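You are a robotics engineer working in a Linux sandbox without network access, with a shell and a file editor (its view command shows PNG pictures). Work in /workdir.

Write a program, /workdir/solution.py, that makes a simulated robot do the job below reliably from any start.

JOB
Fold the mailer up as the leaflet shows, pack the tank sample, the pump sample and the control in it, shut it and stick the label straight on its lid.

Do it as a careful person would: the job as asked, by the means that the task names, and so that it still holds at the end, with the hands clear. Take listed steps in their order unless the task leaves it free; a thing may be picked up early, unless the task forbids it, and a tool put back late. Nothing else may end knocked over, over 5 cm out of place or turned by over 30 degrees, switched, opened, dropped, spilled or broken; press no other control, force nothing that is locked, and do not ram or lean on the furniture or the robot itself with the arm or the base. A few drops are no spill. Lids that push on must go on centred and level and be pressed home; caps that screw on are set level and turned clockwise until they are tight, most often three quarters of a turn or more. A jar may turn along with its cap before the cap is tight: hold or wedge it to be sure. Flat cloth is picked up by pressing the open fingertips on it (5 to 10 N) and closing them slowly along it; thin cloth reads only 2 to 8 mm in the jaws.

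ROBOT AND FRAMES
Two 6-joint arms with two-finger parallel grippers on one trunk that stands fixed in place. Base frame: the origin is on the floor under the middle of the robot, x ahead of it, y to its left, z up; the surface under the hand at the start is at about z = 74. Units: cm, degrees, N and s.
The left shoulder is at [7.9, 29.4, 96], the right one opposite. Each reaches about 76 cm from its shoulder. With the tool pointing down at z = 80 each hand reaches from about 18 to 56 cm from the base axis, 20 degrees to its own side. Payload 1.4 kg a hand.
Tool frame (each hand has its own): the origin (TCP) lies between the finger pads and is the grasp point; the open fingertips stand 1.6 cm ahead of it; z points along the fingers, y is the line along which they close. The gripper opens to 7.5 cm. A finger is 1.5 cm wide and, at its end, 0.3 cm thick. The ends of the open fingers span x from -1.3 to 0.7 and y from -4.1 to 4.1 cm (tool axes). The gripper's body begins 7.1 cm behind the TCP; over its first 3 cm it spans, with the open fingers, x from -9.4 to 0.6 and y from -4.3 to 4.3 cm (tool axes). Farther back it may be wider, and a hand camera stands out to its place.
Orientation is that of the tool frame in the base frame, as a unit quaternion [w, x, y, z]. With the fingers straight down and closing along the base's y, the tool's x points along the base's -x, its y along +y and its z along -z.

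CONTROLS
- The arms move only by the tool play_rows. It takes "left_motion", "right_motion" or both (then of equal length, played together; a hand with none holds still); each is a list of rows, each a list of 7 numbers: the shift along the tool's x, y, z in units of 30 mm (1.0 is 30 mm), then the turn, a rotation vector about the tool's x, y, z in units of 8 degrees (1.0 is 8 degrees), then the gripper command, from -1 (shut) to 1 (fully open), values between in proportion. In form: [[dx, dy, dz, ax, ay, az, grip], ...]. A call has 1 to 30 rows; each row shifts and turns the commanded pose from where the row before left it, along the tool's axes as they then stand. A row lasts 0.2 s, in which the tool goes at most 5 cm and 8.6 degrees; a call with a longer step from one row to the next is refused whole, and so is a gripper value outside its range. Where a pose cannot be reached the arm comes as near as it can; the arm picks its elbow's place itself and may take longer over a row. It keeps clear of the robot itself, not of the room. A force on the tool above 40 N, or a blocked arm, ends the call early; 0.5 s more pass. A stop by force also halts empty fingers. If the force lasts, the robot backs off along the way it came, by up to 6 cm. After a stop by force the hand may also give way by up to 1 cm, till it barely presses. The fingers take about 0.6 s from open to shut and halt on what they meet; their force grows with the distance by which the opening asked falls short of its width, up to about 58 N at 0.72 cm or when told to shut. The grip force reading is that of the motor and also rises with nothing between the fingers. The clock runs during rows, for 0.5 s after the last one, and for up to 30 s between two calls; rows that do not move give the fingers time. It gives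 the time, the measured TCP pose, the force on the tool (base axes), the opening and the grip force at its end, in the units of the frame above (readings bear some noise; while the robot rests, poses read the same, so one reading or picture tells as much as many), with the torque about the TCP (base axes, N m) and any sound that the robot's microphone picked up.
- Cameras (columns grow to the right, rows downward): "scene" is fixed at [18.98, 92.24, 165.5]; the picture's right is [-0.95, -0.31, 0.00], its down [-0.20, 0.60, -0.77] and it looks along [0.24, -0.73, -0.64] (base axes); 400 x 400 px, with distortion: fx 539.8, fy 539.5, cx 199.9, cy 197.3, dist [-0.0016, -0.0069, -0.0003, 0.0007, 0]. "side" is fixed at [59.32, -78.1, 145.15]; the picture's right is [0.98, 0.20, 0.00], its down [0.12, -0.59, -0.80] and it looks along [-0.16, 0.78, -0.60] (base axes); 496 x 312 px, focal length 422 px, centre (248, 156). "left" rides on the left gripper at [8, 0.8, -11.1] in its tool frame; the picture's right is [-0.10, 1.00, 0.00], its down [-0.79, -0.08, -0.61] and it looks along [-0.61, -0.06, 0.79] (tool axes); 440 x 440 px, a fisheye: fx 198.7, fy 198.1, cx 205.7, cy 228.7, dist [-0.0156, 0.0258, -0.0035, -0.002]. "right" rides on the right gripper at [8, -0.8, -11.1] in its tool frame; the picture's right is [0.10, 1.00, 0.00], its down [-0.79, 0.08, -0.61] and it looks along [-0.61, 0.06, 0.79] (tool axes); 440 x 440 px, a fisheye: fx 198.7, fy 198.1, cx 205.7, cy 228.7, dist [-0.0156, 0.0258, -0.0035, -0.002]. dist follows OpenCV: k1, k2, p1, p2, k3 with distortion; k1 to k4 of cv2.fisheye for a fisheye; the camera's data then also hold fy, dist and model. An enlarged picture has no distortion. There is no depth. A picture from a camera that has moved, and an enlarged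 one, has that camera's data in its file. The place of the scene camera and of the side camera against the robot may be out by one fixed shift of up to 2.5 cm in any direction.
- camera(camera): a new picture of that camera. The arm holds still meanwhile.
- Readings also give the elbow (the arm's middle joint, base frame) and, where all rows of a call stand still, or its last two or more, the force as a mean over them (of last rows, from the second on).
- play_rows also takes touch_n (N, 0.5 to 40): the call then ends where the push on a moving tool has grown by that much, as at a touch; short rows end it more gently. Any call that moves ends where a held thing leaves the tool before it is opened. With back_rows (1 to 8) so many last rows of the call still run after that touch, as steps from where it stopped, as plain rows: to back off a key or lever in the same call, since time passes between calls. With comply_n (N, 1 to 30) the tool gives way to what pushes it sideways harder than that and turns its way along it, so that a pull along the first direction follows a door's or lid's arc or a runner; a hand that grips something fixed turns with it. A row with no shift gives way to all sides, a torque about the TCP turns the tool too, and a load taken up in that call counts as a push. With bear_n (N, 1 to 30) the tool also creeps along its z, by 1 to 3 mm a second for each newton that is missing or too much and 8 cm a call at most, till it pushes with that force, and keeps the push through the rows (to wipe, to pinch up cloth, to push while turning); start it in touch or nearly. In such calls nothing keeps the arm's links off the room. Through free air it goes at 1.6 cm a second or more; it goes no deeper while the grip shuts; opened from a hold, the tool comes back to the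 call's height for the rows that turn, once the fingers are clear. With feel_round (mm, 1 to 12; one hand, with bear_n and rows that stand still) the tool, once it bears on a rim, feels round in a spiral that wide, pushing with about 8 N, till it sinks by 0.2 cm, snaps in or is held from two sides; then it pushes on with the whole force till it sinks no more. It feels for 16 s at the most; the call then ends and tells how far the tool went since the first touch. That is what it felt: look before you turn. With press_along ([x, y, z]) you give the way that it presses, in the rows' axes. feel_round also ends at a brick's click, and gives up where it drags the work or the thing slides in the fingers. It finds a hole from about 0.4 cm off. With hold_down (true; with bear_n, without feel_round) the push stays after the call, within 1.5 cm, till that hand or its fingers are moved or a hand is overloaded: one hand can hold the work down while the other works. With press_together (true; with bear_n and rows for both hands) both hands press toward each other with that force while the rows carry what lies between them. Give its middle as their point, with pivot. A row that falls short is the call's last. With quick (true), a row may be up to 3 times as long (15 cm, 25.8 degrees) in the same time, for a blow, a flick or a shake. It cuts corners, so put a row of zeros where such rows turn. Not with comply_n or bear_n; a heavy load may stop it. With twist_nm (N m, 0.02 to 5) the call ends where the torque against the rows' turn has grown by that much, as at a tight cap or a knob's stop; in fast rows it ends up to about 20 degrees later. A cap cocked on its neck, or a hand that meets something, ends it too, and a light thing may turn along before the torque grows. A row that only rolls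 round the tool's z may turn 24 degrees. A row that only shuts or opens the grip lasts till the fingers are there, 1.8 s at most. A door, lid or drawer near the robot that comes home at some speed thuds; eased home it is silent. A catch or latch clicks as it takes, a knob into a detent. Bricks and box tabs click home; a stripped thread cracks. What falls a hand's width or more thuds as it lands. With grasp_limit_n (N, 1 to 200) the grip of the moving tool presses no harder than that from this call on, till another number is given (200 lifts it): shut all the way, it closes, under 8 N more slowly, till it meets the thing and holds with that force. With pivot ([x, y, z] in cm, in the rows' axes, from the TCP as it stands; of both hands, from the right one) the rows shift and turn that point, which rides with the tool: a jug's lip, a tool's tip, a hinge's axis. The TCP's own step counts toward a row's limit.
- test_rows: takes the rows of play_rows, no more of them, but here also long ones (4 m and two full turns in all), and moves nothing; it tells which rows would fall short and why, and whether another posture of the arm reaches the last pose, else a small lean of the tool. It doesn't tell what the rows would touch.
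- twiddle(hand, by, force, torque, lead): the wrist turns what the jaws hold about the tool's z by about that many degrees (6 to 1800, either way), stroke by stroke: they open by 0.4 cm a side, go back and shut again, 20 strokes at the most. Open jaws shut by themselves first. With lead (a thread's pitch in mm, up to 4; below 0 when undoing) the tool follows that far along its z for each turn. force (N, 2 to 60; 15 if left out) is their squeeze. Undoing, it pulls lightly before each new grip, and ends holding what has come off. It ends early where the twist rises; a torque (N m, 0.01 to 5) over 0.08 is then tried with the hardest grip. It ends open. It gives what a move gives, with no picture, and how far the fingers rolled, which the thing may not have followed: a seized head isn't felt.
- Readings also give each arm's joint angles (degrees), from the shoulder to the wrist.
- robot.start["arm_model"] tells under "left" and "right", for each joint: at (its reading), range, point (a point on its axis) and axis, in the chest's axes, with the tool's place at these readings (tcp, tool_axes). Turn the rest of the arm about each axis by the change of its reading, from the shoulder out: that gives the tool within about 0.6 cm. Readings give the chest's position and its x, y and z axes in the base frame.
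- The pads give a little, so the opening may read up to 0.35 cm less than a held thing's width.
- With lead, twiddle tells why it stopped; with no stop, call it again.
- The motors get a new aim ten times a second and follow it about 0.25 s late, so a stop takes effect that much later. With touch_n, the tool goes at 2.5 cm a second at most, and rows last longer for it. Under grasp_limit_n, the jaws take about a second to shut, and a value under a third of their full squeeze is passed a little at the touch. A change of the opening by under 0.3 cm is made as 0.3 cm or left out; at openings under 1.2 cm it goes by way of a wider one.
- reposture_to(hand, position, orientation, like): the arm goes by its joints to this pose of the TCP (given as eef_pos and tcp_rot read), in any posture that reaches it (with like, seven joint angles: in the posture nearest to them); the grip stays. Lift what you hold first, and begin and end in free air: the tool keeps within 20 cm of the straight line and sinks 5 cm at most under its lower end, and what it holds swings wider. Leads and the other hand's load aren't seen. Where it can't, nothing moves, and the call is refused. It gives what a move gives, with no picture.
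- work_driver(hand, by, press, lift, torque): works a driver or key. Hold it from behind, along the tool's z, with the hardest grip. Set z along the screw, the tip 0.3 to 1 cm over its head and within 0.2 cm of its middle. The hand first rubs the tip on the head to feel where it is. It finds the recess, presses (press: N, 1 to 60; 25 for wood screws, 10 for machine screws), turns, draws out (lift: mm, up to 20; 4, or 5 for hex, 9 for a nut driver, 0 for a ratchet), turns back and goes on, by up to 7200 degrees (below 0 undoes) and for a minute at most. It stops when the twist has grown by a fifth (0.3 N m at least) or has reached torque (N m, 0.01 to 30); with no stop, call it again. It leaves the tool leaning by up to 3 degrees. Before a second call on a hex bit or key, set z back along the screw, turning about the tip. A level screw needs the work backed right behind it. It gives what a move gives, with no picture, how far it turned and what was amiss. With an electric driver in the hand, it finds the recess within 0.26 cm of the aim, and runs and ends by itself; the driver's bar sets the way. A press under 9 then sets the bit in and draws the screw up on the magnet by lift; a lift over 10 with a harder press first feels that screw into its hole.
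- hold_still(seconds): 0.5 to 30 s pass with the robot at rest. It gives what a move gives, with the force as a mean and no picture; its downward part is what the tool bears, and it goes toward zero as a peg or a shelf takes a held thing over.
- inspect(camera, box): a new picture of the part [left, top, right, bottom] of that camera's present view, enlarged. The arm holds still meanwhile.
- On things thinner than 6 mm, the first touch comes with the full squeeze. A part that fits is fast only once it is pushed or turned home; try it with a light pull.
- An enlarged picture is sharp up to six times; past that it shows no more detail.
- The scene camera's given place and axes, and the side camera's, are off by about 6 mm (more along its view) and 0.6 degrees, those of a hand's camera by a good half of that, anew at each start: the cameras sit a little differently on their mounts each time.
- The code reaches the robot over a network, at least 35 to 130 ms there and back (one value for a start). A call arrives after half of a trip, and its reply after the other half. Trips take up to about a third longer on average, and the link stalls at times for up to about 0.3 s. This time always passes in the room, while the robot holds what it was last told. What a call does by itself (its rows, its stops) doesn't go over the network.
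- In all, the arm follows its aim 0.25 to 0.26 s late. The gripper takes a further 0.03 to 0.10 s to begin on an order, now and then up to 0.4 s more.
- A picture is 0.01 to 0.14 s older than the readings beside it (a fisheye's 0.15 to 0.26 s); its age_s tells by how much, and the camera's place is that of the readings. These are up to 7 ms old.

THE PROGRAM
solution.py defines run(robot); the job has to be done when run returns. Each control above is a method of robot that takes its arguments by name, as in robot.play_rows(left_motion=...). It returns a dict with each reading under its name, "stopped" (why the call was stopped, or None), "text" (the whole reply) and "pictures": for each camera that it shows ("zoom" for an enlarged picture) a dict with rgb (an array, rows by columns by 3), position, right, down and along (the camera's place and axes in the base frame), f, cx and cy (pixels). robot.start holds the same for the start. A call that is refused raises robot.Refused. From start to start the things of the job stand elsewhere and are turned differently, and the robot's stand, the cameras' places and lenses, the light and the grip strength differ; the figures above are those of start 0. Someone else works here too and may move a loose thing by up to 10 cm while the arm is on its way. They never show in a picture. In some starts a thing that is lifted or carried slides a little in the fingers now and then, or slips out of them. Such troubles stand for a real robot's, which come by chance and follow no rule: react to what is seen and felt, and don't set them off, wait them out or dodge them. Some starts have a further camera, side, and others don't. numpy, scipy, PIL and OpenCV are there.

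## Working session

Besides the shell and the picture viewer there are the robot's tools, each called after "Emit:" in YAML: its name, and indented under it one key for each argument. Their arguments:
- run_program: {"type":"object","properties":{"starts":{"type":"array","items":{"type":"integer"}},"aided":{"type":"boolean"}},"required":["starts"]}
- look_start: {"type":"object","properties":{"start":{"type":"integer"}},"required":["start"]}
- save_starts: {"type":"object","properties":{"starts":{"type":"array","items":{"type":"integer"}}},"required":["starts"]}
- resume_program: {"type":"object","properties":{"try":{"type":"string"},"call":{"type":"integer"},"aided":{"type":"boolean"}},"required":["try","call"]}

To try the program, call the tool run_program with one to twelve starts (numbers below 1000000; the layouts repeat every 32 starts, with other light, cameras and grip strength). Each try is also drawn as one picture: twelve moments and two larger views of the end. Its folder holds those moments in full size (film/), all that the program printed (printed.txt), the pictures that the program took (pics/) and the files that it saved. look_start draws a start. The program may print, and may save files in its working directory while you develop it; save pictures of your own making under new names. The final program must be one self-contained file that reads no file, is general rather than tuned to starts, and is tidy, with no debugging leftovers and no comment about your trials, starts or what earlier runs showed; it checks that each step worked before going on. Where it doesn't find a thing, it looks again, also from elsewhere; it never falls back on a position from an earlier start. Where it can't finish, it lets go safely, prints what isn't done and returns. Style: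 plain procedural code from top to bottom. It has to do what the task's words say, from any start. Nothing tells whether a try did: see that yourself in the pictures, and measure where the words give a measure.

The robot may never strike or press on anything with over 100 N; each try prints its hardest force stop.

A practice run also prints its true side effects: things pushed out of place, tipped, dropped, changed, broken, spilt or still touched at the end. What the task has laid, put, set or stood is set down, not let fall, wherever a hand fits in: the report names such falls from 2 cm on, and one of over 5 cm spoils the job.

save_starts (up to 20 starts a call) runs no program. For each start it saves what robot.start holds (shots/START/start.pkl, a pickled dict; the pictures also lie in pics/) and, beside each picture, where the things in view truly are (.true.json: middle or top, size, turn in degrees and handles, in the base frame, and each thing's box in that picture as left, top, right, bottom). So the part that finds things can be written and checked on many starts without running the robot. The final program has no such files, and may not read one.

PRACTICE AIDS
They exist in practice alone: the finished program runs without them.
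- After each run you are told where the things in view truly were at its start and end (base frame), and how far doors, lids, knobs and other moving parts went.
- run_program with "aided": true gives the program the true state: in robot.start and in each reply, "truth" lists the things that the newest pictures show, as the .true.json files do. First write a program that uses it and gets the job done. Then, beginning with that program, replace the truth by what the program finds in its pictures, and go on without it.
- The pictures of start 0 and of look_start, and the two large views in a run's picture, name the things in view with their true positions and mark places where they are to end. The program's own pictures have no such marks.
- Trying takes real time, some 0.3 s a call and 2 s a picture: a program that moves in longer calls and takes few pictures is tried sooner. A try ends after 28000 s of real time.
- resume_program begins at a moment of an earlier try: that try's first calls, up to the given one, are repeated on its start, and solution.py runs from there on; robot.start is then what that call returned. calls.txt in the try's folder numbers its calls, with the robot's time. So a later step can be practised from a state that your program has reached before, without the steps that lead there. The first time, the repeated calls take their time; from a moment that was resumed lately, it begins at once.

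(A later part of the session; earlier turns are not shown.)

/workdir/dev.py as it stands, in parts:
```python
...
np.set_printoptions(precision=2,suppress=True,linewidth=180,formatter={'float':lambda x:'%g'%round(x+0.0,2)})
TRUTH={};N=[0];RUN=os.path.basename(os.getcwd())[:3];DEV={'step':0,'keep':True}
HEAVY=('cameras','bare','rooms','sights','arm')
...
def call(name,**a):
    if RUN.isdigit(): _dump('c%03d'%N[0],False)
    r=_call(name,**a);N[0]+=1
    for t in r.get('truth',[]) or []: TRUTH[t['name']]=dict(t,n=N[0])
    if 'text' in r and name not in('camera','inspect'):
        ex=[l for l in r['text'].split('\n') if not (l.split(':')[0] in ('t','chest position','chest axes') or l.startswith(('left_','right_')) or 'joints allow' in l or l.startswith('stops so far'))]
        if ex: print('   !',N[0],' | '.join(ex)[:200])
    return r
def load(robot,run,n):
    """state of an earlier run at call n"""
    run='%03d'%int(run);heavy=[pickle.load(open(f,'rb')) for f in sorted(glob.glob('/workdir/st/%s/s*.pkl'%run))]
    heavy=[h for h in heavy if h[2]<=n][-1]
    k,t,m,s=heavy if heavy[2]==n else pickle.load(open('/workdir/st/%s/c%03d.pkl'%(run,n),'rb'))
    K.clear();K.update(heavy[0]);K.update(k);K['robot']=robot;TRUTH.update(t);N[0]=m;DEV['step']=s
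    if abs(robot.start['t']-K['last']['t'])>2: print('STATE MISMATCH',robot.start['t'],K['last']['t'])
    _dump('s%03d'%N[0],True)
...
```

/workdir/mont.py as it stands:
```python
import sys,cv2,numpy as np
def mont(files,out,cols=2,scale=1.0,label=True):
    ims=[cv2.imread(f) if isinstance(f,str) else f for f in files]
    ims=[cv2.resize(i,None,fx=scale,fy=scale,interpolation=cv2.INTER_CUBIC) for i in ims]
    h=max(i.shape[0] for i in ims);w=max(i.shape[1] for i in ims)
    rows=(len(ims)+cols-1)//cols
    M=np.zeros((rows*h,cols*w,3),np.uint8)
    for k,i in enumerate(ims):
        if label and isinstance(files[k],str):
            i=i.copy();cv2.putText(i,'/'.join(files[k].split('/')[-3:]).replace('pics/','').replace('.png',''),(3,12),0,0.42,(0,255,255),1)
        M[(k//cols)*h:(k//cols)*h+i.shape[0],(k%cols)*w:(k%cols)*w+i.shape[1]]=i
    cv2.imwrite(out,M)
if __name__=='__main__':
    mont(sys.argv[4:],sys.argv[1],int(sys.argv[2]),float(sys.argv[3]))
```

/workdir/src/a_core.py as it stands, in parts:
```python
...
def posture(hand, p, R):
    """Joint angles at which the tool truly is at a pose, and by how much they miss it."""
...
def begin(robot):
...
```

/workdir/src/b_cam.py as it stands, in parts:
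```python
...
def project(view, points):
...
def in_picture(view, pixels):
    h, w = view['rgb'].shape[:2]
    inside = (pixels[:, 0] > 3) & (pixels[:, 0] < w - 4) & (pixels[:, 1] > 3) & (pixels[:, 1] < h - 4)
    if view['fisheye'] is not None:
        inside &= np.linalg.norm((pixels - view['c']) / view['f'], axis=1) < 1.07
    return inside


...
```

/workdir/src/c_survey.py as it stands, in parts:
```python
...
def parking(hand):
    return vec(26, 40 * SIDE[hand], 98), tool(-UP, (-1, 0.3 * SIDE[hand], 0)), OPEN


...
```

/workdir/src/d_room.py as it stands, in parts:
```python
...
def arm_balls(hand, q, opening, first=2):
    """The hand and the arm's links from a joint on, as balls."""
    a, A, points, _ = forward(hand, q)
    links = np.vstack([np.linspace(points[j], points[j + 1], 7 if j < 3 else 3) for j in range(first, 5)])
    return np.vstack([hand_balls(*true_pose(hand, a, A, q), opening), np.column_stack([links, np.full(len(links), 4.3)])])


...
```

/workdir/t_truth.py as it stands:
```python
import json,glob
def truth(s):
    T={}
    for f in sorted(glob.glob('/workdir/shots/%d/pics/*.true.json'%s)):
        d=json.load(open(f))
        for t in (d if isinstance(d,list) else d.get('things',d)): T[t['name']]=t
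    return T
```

Emit:
run_program:
  starts: [29,0,2]
  aided: true

```text
start 29: the program ran to its end; ended at 134 s after 100 calls; force stops 1, the hardest at 40 N; side effects: none; picture: runs/109_start29/film.png
truly, at the start (base frame, cm): mailer middle [39.6, -6.9, 74.1], turned -90.0 degrees; tank sample middle [58.1, 24.5, 75.7], turned -67.0 degrees; mailer inside top [40.0, -6.9, 74.3], turned -90.0 degrees; pump sample middle [47.1, 17.0, 75.7], turned -46.0 degrees; control middle [58.3, 9.7, 75.7], turned 124.0 degrees; label middle [48.1, -35.8, 81.5], turned -74.0 degrees; mailer right outer wall middle [39.6, -18.6, 74.1], turned to -0.0 degrees (shut 90.0, open 0.0); mailer right front ear middle [31.7, -17.6, 74.1], turned to -0.0 degrees (shut 90.0, open 0.0); mailer right wall top middle [39.6, -21.9, 74.1], turned to -0.0 degrees (shut 90.0, open 0.0); red lead middle [38.4, 56.0, 74.2]; mailer right inner wall middle [39.6, -25.0, 74.1], turned to -0.0 degrees (shut 90.0, open 0.0); white lead middle [38.4, 44.0, 74.2]; mailer front wall middle [31.6, -6.9, 74.1], turned to 0.0 degrees (shut 90.0, open 0.0); mailer right back ear middle [47.5, -17.6, 74.1], turned to 0.0 degrees (shut 90.0, open 0.0); mailer back wall middle [47.7, -6.9, 74.1], turned to -0.0 degrees (shut 90.0, open 0.0); red plug middle [50.4, 53.8, 74.6], turned -90.0 degrees
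truly, at the end (base frame, cm): mailer middle [37.7, -2.4, 74.2], turned -91.0 degrees; tank sample middle [58.1, 24.5, 75.7], turned -67.0 degrees; mailer inside top [38.1, -2.4, 74.3], turned -91.0 degrees; pump sample middle [48.6, 32.0, 75.7], turned -66.0 degrees; control middle [52.7, 27.9, 75.7], turned 104.0 degrees; label middle [48.1, -35.8, 81.5], turned -74.0 degrees; mailer front wall middle [29.8, -2.3, 75.0], turned to 17.9 degrees (shut 90.0, open 0.0); mailer right front ear middle [29.8, -13.1, 75.0], turned to 0.0 degrees (shut 90.0, open 0.0); mailer right outer wall middle [37.6, -14.1, 74.2], turned to 0.8 degrees (shut 90.0, open 0.0); mailer right wall top middle [37.6, -17.4, 74.2], turned to -0.1 degrees (shut 90.0, open 0.0); mailer left front ear middle [30.1, 8.4, 75.0], turned to 0.0 degrees (shut 90.0, open 0.0); mailer back wall middle [45.8, -2.5, 74.1], turned to 0.0 degrees (shut 90.0, open 0.0); mailer right inner wall middle [37.5, -20.5, 74.3], turned to -0.0 degrees (shut 90.0, open 0.0); mailer right back ear middle [45.5, -13.2, 74.2], turned to 0.2 degrees (shut 90.0, open 0.0); mailer left outer wall middle [37.8, 9.4, 74.2], turned to 0.1 degrees (shut 90.0, open 0.0); mailer left wall top middle [37.9, 12.6, 74.2], turned to -0.0 degrees (shut 90.0, open 0.0)
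truly, parts that move: mailer right outer wall turns from 90 (shut) to 0 (open) degrees: -0 at the start, -0 to 0.9 on the way, 0.8 at the end; mailer right front ear turns from 90 (shut) to 0 (open) degrees: -0 at the start, -0 to -0 on the way, 0 at the end; mailer right wall top turns from 90 (shut) to 0 (open) degrees: -0 at the start, -0.1 to -0 on the way, -0.1 at the end; mailer right inner wall turns from 90 (shut) to 0 (open) degrees: -0 at the start, -0 to -0 on the way, -0 at the end; mailer front wall turns from 90 (shut) to 0 (open) degrees: 0 at the start, 0 to 40.2 on the way, 17.9 at the end; mailer right back ear turns from 90 (shut) to 0 (open) degrees: 0 at the start, 0 to 0.2 on the way, 0.2 at the end; mailer back wall turns from 90 (shut) to 0 (open) degrees: -0 at the start, -0 to 0.2 on the way, 0 at the end; mailer left outer wall turns from 90 (shut) to 0 (open) degrees: -0 at the start, -0 to 0.2 on the way, 0.1 at the end
== 0 calibrate_on_blank call 0 t=0 wall=0
   toff [-0.92 -0.17 -0.18] misfits [1 0.9 1.4 1.4 1.8 1.3 1.3 1.4 1.1 1.4 1.4 1.4] ['scene', 'side']
== 1 find_things call 33 t=43 wall=68
   #39 label [47.05 -35.98 -74.22] err [-0.13 -0.01 -0.05]
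   #39 tank sample [57.23 24.17] err [0.06 -0.16]
   #39 pump sample [46.16 16.73] err [-0.02 -0.1]
   #39 control [57.29 9.35] err [-0.08 -0.18]
   w[40.5 0 -90] p[36 0 -90] r[40.5 6 -80] l[40.5 -2 -90] l[40.5 0 -90]
== 2 lift_front_wall call 39 t=48 wall=81
   #41 control [57.46 9.46] err [0.08 -0.07]
   #51 pump sample [46.33 16.72] err [0.15 -0.11]
   #64 [39.6 -6.9 -90] err [0 0 0] 
   #74 [37 -2.2 -91] err [0 0 0] 
   #84 [37 -2.2 -91] err [0.1 0 -0.1]  fr=6(7)
   #94 [37.6 -2.4 -91] err [0 0 0.3]  fr=18(18)
   ! 98 stopped in row 2 (right hand): the force on the tool passed its limit at 40 N (the readings are from after the stop); the commanded pose is now the measured one
TROUBLE 99 the right hand was stopped (stopped in row 2 (right hand): the force on the tool passed its limit at 40 N (the readings are from after the stop); the commanded pose is now the measured one)
   #100 [37.7 -2.4 -91] err [-0.1 0 0.3] 
    fail r lag=[0 0 0]/0.1 w=6.83 push=[0 0 0 0 0 0]

start 0: the program ran to its end; ended at 204 s after 152 calls; force stops 0; side effects: lab box back is still touched; lab box left dust is still touched; lab box left back ear is still touched; picture: runs/109_start0/film.png
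truly, at the start (base frame, cm): mailer middle [38.9, -0.7, 74.1], turned -102.0 degrees; tank sample middle [42.1, 31.8, 75.7], turned -121.0 degrees; mailer inside top [39.3, -0.8, 74.3], turned -102.0 degrees; pump sample middle [55.2, 18.7, 75.7], turned -37.0 degrees; control middle [60.1, 28.1, 75.7], turned -14.0 degrees; label middle [55.5, -27.8, 81.5], turned -85.0 degrees; mailer left inner wall middle [42.7, 17.0, 74.1], turned to -0.0 degrees (shut 90.0, open 0.0); mailer left wall top middle [42.0, 13.9, 74.1], turned to -0.0 degrees (shut 90.0, open 0.0); mailer left front ear middle [33.4, 11.4, 74.1], turned to -0.0 degrees (shut 90.0, open 0.0); mailer left outer wall middle [41.3, 10.8, 74.1], turned to -0.0 degrees (shut 90.0, open 0.0); mailer left back ear middle [48.9, 8.1, 74.1], turned to 0.0 degrees (shut 90.0, open 0.0); mailer front wall middle [31.0, 1.0, 74.1], turned to 0.0 degrees (shut 90.0, open 0.0); mailer left lid wing middle [56.6, 5.5, 74.1], turned to 0.0 degrees (shut 90.0, open 0.0); mailer back wall middle [46.8, -2.4, 74.1], turned to -0.0 degrees (shut 90.0, open 0.0); mailer lid middle [54.5, -4.1, 74.1], turned to -0.0 degrees (shut 90.0, open 0.0); white lead middle [38.4, 49.0, 74.2]
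truly, at the end (base frame, cm): mailer middle [40.6, 1.9, 74.2], turned -78.0 degrees; tank sample middle [42.1, 31.8, 75.7], turned -121.0 degrees; mailer inside top [41.0, 1.9, 74.3], turned -78.0 degrees; pump sample middle [49.9, 27.8, 75.7], turned -39.0 degrees; control middle [60.1, 28.1, 75.7], turned -14.0 degrees; label middle [55.5, -27.8, 81.5], turned -85.0 degrees; mailer left back ear middle [43.7, 13.5, 76.9], turned to -2.2 degrees (shut 90.0, open 0.0); mailer left lid wing middle [44.2, 12.6, 85.0], turned to -0.7 degrees (shut 90.0, open 0.0); mailer left outer wall middle [38.2, 13.4, 74.2], turned to 0.1 degrees (shut 90.0, open 0.0); mailer left wall top middle [37.5, 16.5, 74.2], turned to -0.1 degrees (shut 90.0, open 0.0); mailer back wall middle [45.8, 2.9, 77.1], turned to 87.1 degrees (shut 90.0, open 0.0); mailer lid middle [46.2, 3.0, 84.9], turned to 0.0 degrees (shut 90.0, open 0.0); mailer front wall middle [35.3, 0.8, 77.0], turned to 84.8 degrees (shut 90.0, open 0.0); mailer left front ear middle [33.0, 11.2, 76.9], turned to -4.1 degrees (shut 90.0, open 0.0); mailer left inner wall middle [36.9, 19.6, 74.2], turned to -0.0 degrees (shut 90.0, open 0.0); mailer right front ear middle [37.3, -9.8, 76.9], turned to -4.1 degrees (shut 90.0, open 0.0)
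truly, parts that move: mailer left inner wall turns from 90 (shut) to 0 (open) degrees: -0 at the start, -0 to -0 on the way, -0 at the end; mailer left wall top turns from 90 (shut) to 0 (open) degrees: -0 at the start, -0.1 to -0 on the way, -0.1 at the end; mailer left front ear turns from 90 (shut) to 0 (open) degrees: -0 at the start, -16.6 to -0 on the way, -4.1 at the end; mailer left outer wall turns from 90 (shut) to 0 (open) degrees: -0 at the start, -0 to 0.9 on the way, 0.1 at the end; mailer left back ear turns from 90 (shut) to 0 (open) degrees: 0 at the start, -3.8 to 3.4 on the way, -2.2 at the end; mailer front wall turns from 90 (shut) to 0 (open) degrees: 0 at the start, 0 to 144.1 on the way, 84.8 at the end; mailer left lid wing turns from 90 (shut) to 0 (open) degrees: 0 at the start, -2 to 2.7 on the way, -0.7 at the end; mailer back wall turns from 90 (shut) to 0 (open) degrees: -0 at the start, -2.4 to 129.2 on the way, 87.1 at the end
== 0 calibrate_on_blank call 0 t=0 wall=0
   toff [-0.15 0.01 -0.31] misfits [1 1 1.2 1.3 1.9 1.3 1.8 1.5 1.1 1.1 1.6 0.7] ['scene', 'side']
== 1 find_things call 33 t=41 wall=67
   #39 label [55.09 -27.75 -85.47] err [-0.26 0.03 -0.15]
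   #39 tank sample [42.08 31.83] err [0.12 0.01]
   #39 pump sample [55 18.51] err [-0.05 -0.2]
   #39 control [59.85 27.85] err [-0.1 -0.27]
   w[40.5 0 -90] p[36 -4 -90] r[40.5 2 -80] l[40.5 -2 -90] l[40.5 0 -90]
== 2 lift_front_wall call 39 t=46 wall=78
   #44 [38.9 -0.7 -102] err [0 0 0] 
   #54 [36.4 -3.6 -99] err [0 0.1 -0.4] 
   #64 [36.5 -3.6 -99] err [-0.1 0.1 -0.4]  fr=6(6)
   #74 [37 -3.7 -99] err [0 0.1 -0.1]  fr=17(17)
   #84 [37.9 -3.9 -99] err [-0.1 0.1 0.1]  fr=27(27)
   #94 [39.3 -4.2 -100] err [0 0.1 0.4]  fr=65(64)
== 3 raise_back_wall call 94 t=113 wall=207
   #96 pump sample [55.32 18.55] err [0.27 -0.17]
   #102 pump sample [56.67 11.21] err [0.12 -0.21]
   #104 pump sample [56.73 11.23] err [0.18 -0.19]
   #116 [39.3 -4.2 -100] err [0 0.1 0.4]  fr=65(65) bk=-0(0)
   #131 [40.1 -2.7 -91] err [-0.1 0.1 0.2]  ~fr=65(66) bk=88 lid=-0(0) ~Rtop=11
== 4 stand_front_wall call 131 t=178 wall=353
   #136 [40.1 2 -80] err [0 0 0.1] 
   #152 [40.6 1.9 -78] err [0 0.1 -0.4]  fr=85(85) LfrE=-4 RfrE=-4
== end call 152 t=204 wall=447

start 2: the program ran to its end; ended at 51 s after 41 calls; force stops 0; side effects: none; picture: runs/109_start2/film.png
truly, at the start (base frame, cm): mailer middle [37.7, -2.3, 74.1], turned -110.0 degrees; tank sample middle [53.2, 17.0, 75.7], turned -116.0 degrees; mailer inside top [38.1, -2.4, 74.3], turned -110.0 degrees; pump sample middle [63.0, 26.7, 75.7], turned 57.0 degrees; control middle [51.3, 31.8, 75.7], turned 22.0 degrees; label middle [49.5, -28.3, 81.5], turned -109.0 degrees; mailer right front ear middle [26.6, -9.7, 74.1], turned to -0.0 degrees (shut 90.0, open 0.0); mailer front wall middle [30.2, 0.5, 74.1], turned to 0.0 degrees (shut 90.0, open 0.0); mailer right outer wall middle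 [33.7, -13.3, 74.1], turned to -0.0 degrees (shut 90.0, open 0.0); mailer right wall top middle [32.6, -16.4, 74.1], turned to -0.0 degrees (shut 90.0, open 0.0); mailer right inner wall middle [31.5, -19.3, 74.1], turned to -0.0 degrees (shut 90.0, open 0.0); mailer left front ear middle [33.9, 10.5, 74.1], turned to -0.0 degrees (shut 90.0, open 0.0); mailer right back ear middle [41.5, -15.1, 74.1], turned to 0.0 degrees (shut 90.0, open 0.0); mailer back wall middle [45.3, -5.0, 74.1], turned to -0.0 degrees (shut 90.0, open 0.0); mailer left outer wall middle [41.7, 8.8, 74.1], turned to -0.0 degrees (shut 90.0, open 0.0); mailer left wall top middle [42.8, 11.8, 74.1], turned to -0.0 degrees (shut 90.0, open 0.0)
truly, at the end (base frame, cm): mailer middle [37.7, -2.3, 74.1], turned -110.0 degrees; tank sample middle [53.2, 17.0, 75.7], turned -116.0 degrees; mailer inside top [38.1, -2.4, 74.3], turned -110.0 degrees; pump sample middle [63.0, 26.7, 75.7], turned 57.0 degrees; control middle [51.3, 31.8, 75.7], turned 22.0 degrees; label middle [49.5, -28.3, 81.5], turned -109.0 degrees; white lead middle [38.4, 44.0, 74.2]; red lead middle [38.4, 56.0, 74.2]; mailer right inner wall middle [31.5, -19.3, 74.1], turned to -0.0 degrees (shut 90.0, open 0.0); white plug middle [50.4, 41.8, 74.6], turned -90.0 degrees; mailer right wall top middle [32.6, -16.4, 74.1], turned to -0.0 degrees (shut 90.0, open 0.0); white plug middle [50.4, 46.2, 74.6], turned -90.0 degrees; label feeder middle [53.6, -29.7, 77.7], turned -109.0 degrees; red plug middle [50.4, 53.8, 74.6], turned -90.0 degrees; mailer right outer wall middle [33.7, -13.3, 74.1], turned to -0.0 degrees (shut 90.0, open 0.0); mailer right back ear middle [41.5, -15.1, 74.1], turned to 0.0 degrees (shut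 90.0, open 0.0)
truly, parts that move: mailer right front ear turns from 90 (shut) to 0 (open) degrees: -0 at the start, -0 to -0 on the way, -0 at the end; mailer front wall turns from 90 (shut) to 0 (open) degrees: 0 at the start, 0 to 0 on the way, 0 at the end; mailer right outer wall turns from 90 (shut) to 0 (open) degrees: -0 at the start, -0 to -0 on the way, -0 at the end; mailer right wall top turns from 90 (shut) to 0 (open) degrees: -0 at the start, -0 to -0 on the way, -0 at the end; mailer right inner wall turns from 90 (shut) to 0 (open) degrees: -0 at the start, -0 to -0 on the way, -0 at the end; mailer left front ear turns from 90 (shut) to 0 (open) degrees: -0 at the start, -0 to -0 on the way, -0 at the end; mailer right back ear turns from 90 (shut) to 0 (open) degrees: 0 at the start, 0 to 0 on the way, 0 at the end; mailer back wall turns from 90 (shut) to 0 (open) degrees: -0 at the start, -0 to -0 on the way, -0 at the end
== 0 calibrate_on_blank call 0 t=0 wall=0
TROUBLE 40 the blank was moved
   #41 [37.7 -2.3 -110] err [-0.6 -0.4 -0.4] 
    fail r lag=[0.1 -0.3 -0.4]/0.4 w=7.49 push=[0 0 0 0 0 0]
```

```bash
cd /workdir; ls runs/109_start2/pics | grep png | tr '\n' ' '; sed -n 88,101p runs/109_start29/calls.txt | cut -c1-220; ls st/109 | head -3; ls views | grep ^109 | head -50 | tr '\n' ' '
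```

```text
000_left.png 000_right.png 000_scene.png 000_side.png 002_scene.png 003_side.png 004_scene.png 005_side.png 007_left.png 009_right.png 013_zoom.png 014_zoom.png 017_left.png 019_left.png 021_left.png 024_left.png 026_left.png 029_left.png 033_right.png 035_right.png 037_right.png 040_right.png 042_right.png 045_right.png 047_zoom.png 048_zoom.png 88 119.9 s play_rows
89 123.0 s play_rows
90 125.1 s play_rows
91 127.1 s play_rows
92 127.2 s inspect
93 127.3 s inspect
94 127.5 s camera
95 129.0 s play_rows
96 130.0 s play_rows
97 131.6 s play_rows
98 132.8 s play_rows
99 134.2 s reposture_to
100 134.3 s inspect
c000.pkl
c001.pkl
c002.pkl
109_004_scene.pkl 109_005_side.pkl 109_007_left.pkl 109_009_left.pkl 109_009_right.pkl 109_011_left.pkl 109_012_scene.pkl 109_013_left.pkl 109_013_side.pkl 109_015_left.pkl 109_017_left.pkl 109_019_left.pkl 109_020_right.pkl 109_021_left.pkl 109_022_right.pkl 109_023_left.pkl 109_024_right.pkl 109_025_left.pkl 109_026_right.pkl 109_028_right.pkl 109_030_right.pkl 109_032_right.pkl 109_032_scene.pkl 109_033_side.pkl 109_034_right.pkl 109_034_scene.pkl 109_035_side.pkl 109_036_right.pkl 109_037_left.pkl 109_038_right.pkl 109_039_right.pkl 109_040_scene.pkl 109_041_left.pkl 109_041_scene.pkl 109_042_scene.pkl 109_043_side.pkl 109_044_right.pkl 109_051_left.pkl 109_052_scene.pkl 109_053_side.pkl 109_054_right.pkl 109_062_scene.pkl 109_063_side.pkl 109_064_right.pkl 109_072_scene.pkl 109_073_side.pkl 109_074_right.pkl 109_082_scene.pkl 109_083_side.pkl 109_084_right.pkl 
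```

```bash
cd /workdir; python - <<'EOF'
import re
s=open('dev.py').read()
s=s.replace("RUN=os.path.basename(os.getcwd())[:3];","RUN=os.path.basename(os.getcwd()).replace('start','');")
s=s.replace("RUN.isdigit()","RUN[:3].isdigit()").replace("run='%03d'%int(run);","")
open('dev.py','w').write(s)
EOF
cat pics.sh; ./pics.sh 4 1 '(002|003|004|005|013|014|047|048)_' runs/109_start2
```

```text
#!/bin/bash
# usage: pics.sh cols scale [pattern] [rundir]
d=${4:-$(ls -d runs/* | tail -1)}
python3 mont.py v/a.png $1 $2 $(ls $d/pics/*.png | grep -v 000_ | grep -E "${3:-.}")
```

View /workdir/v/a.png

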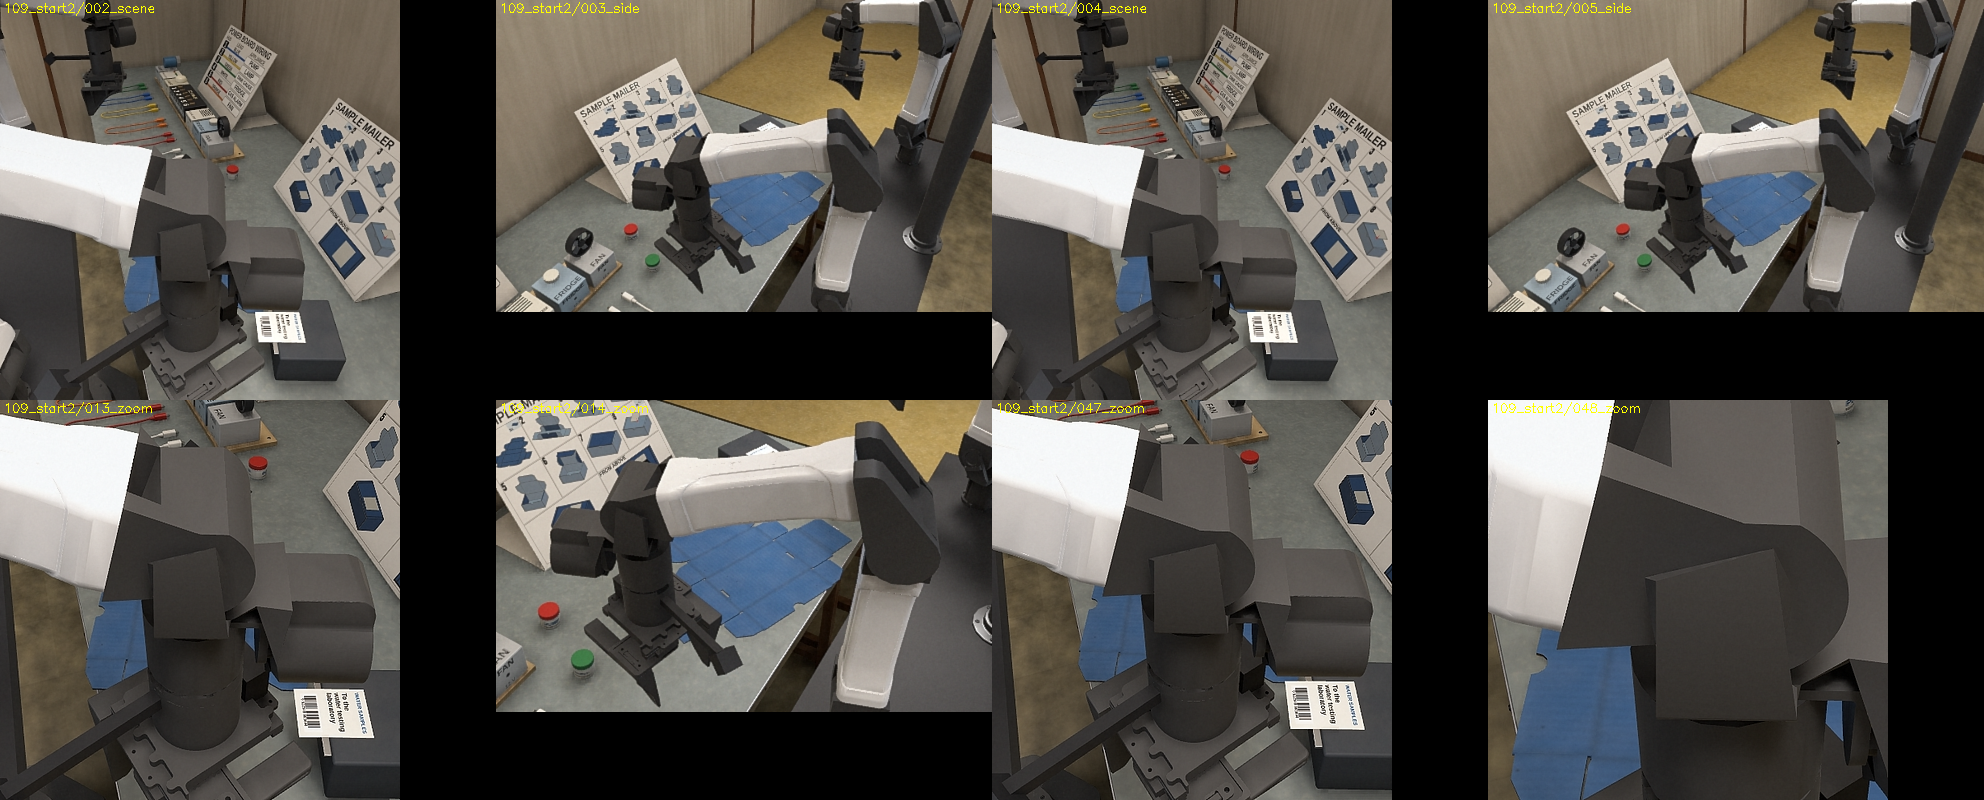

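```bash
cd /workdir; cat > t_park.py <<'EOF'
from dev import *
from t_truth import truth
class R_: pass
for n in range(32):
    r=R_();r.start=pickle.load(open(f'shots/{n}/start.pkl','rb'));begin(r)
    P=np.array([(x,y,z) for x in range(28,64,4) for y in range(-22,23,4) for z in (74,80)],float)
    out=[]
    for c,v in K['cameras'].items():
        s=''
        for h in HANDS:
            q,_=posture(h,*parking(h)[:2]);B=arm_balls(h,q,7.5,1)
            d=P-v['p'];d/=np.linalg.norm(d,axis=1)[:,None];b=B[:,:3]-v['p'];t=d@b.T
            hid=((np.linalg.norm(b,axis=1)**2-t*t)<(B[:,3]+0.5)**2).any(1).mean();s+=' %.2f'%hid
        out.append('%s %s in=%.2f hid%s'%(c,np.round(v['p']),in_picture(v,project(v,P)).mean(),s))
    print(n,*out,np.round(r.start['left_eef_pos']),np.round(r.start['right_eef_pos']),sep=' | ')
EOF
python t_park.py
```

```text
0 | scene [19 92 166] in=1.00 hid 0.64 0.00 | side [59 -78 145] in=1.00 hid 0.00 0.00 | [38 20 95] | [36 -48 95]
1 | scene [8 -59 143] in=0.99 hid 0.00 0.82 | side [63 81 143] in=1.00 hid 0.00 0.00 | [33 52 95] | [35 -18 95]
2 | scene [25 -60 140] in=1.00 hid 0.00 0.95 | side [-2 80 161] in=1.00 hid 0.77 0.00 | [27 19 102] | [27 -5 98]
3 | scene [31 -50 147] in=1.00 hid 0.00 0.22 | side [52 54 154] in=1.00 hid 0.00 0.00 | [30 26 102] | [27 -6 100]
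4 | scene [11 40 171] in=1.00 hid 0.02 0.00 | side [26 -54 171] in=1.00 hid 0.00 0.10 | [25 48 102] | [34 -51 95]
5 | scene [19 -56 130] in=0.93 hid 0.00 0.74 | side [-23 135 166] in=1.00 hid 0.44 0.00 | [32 38 100] | [27 2 96]
6 | scene [72 43 158] in=1.00 hid 0.00 0.00 | side [4 -74 185] in=1.00 hid 0.00 0.44 | [32 23 95] | [36 -48 95]
7 | scene [18 54 164] in=1.00 hid 0.25 0.00 | side [40 -61 155] in=1.00 hid 0.00 0.11 | [24 49 102] | [27 -5 95]
8 | scene [0 -92 169] in=1.00 hid 0.00 0.80 | side [25 61 157] in=0.89 hid 0.38 0.00 | [27 45 101] | [30 -14 101]
9 | scene [80 -43 149] in=1.00 hid 0.00 0.00 | side [13 86 173] in=1.00 hid 0.67 0.00 | [30 26 95] | [32 -9 95]
10 | scene [1 -126 194] in=1.00 hid 0.00 0.63 | side [81 36 145] in=0.95 hid 0.00 0.00 | [31 12 95] | [35 -17 95]
11 | scene [32 65 144] in=1.00 hid 0.53 0.00 | side [88 74 177] in=1.00 hid 0.00 0.00 | [34 21 95] | [32 -10 95]
12 | scene [34 -69 142] in=1.00 hid 0.00 0.46 | side [54 80 143] in=1.00 hid 0.00 0.00 | [23 50 101] | [26 -8 101]
13 | scene [76 -54 150] in=1.00 hid 0.00 0.00 | side [23 68 155] in=1.00 hid 0.68 0.00 | [31 54 95] | [31 -11 98]
14 | scene [23 -57 150] in=1.00 hid 0.00 0.57 | side [80 49 149] in=1.00 hid 0.00 0.00 | [29 16 98] | [26 -9 100]
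15 | scene [24 -50 162] in=1.00 hid 0.00 0.12 | side [79 63 142] in=1.00 hid 0.00 0.00 | [35 18 95] | [28 -43 98]
16 | scene [18 -51 162] in=1.00 hid 0.00 0.20 | side [23 71 136] in=1.00 hid 0.76 0.00 | [28 19 103] | [28 -43 95]
17 | scene [14 -65 146] in=1.00 hid 0.00 0.89 | side [-19 114 193] in=1.00 hid 0.71 0.00 | [33 21 95] | [31 -12 96]
18 | scene [20 -48 163] in=1.00 hid 0.00 0.12 | side [74 55 149] in=1.00 hid 0.00 0.00 | [36 27 96] | [30 -39 95]
19 | scene [-2 68 134] in=1.00 hid 0.34 0.00 | side [8 -59 135] in=0.96 hid 0.00 0.50 | [28 28 98] | [27 -2 95]
20 | scene [25 -84 175] in=1.00 hid 0.00 0.41 | side [19 56 165] in=1.00 hid 0.25 0.00 | [22 50 102] | [27 -4 95]
21 | scene [25 75 141] in=1.00 hid 0.73 0.00 | side [79 -45 148] in=1.00 hid 0.00 0.00 | [31 24 101] | [27 -2 95]
22 | scene [-2 -81 159] in=1.00 hid 0.00 0.72 | side [74 104 159] in=1.00 hid 0.00 0.00 | [21 51 100] | [27 -4 95]
23 | scene [-14 122 196] in=1.00 hid 0.70 0.00 | side [50 -93 155] in=1.00 hid 0.00 0.05 | [36 33 95] | [27 -1 95]
24 | scene [2 -38 163] in=1.00 hid 0.00 0.05 | side [71 -45 162] in=1.00 hid 0.00 0.00 | [23 60 96] | [30 -38 95]
25 | scene [5 66 131] in=1.00 hid 0.47 0.00 | side [-1 -93 148] in=1.00 hid 0.00 0.53 | [29 17 103] | [26 -7 98]
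26 | scene [19 -63 146] in=1.00 hid 0.00 0.94 | side [-5 -119 191] in=1.00 hid 0.00 0.72 | [23 50 102] | [27 -5 95]
27 | scene [-17 83 164] in=1.00 hid 0.66 0.00 | side [50 68 143] in=1.00 hid 0.00 0.00 | [29 17 99] | [31 -13 96]
28 | scene [66 -41 155] in=1.00 hid 0.00 0.00 | side [24 55 159] in=1.00 hid 0.25 0.00 | [37 26 95] | [27 -5 95]
29 | scene [4 -97 151] in=1.00 hid 0.00 0.59 | side [71 -58 148] in=1.00 hid 0.00 0.00 | [33 52 95] | [36 -16 95]
30 | scene [18 -86 151] in=1.00 hid 0.00 0.71 | side [17 75 134] in=1.00 hid 0.74 0.00 | [30 26 96] | [27 -4 95]
31 | scene [32 -49 169] in=0.90 hid 0.00 0.03 | side [22 60 169] in=1.00 hid 0.24 0.00 | [18 53 99] | [31 -38 95]
```

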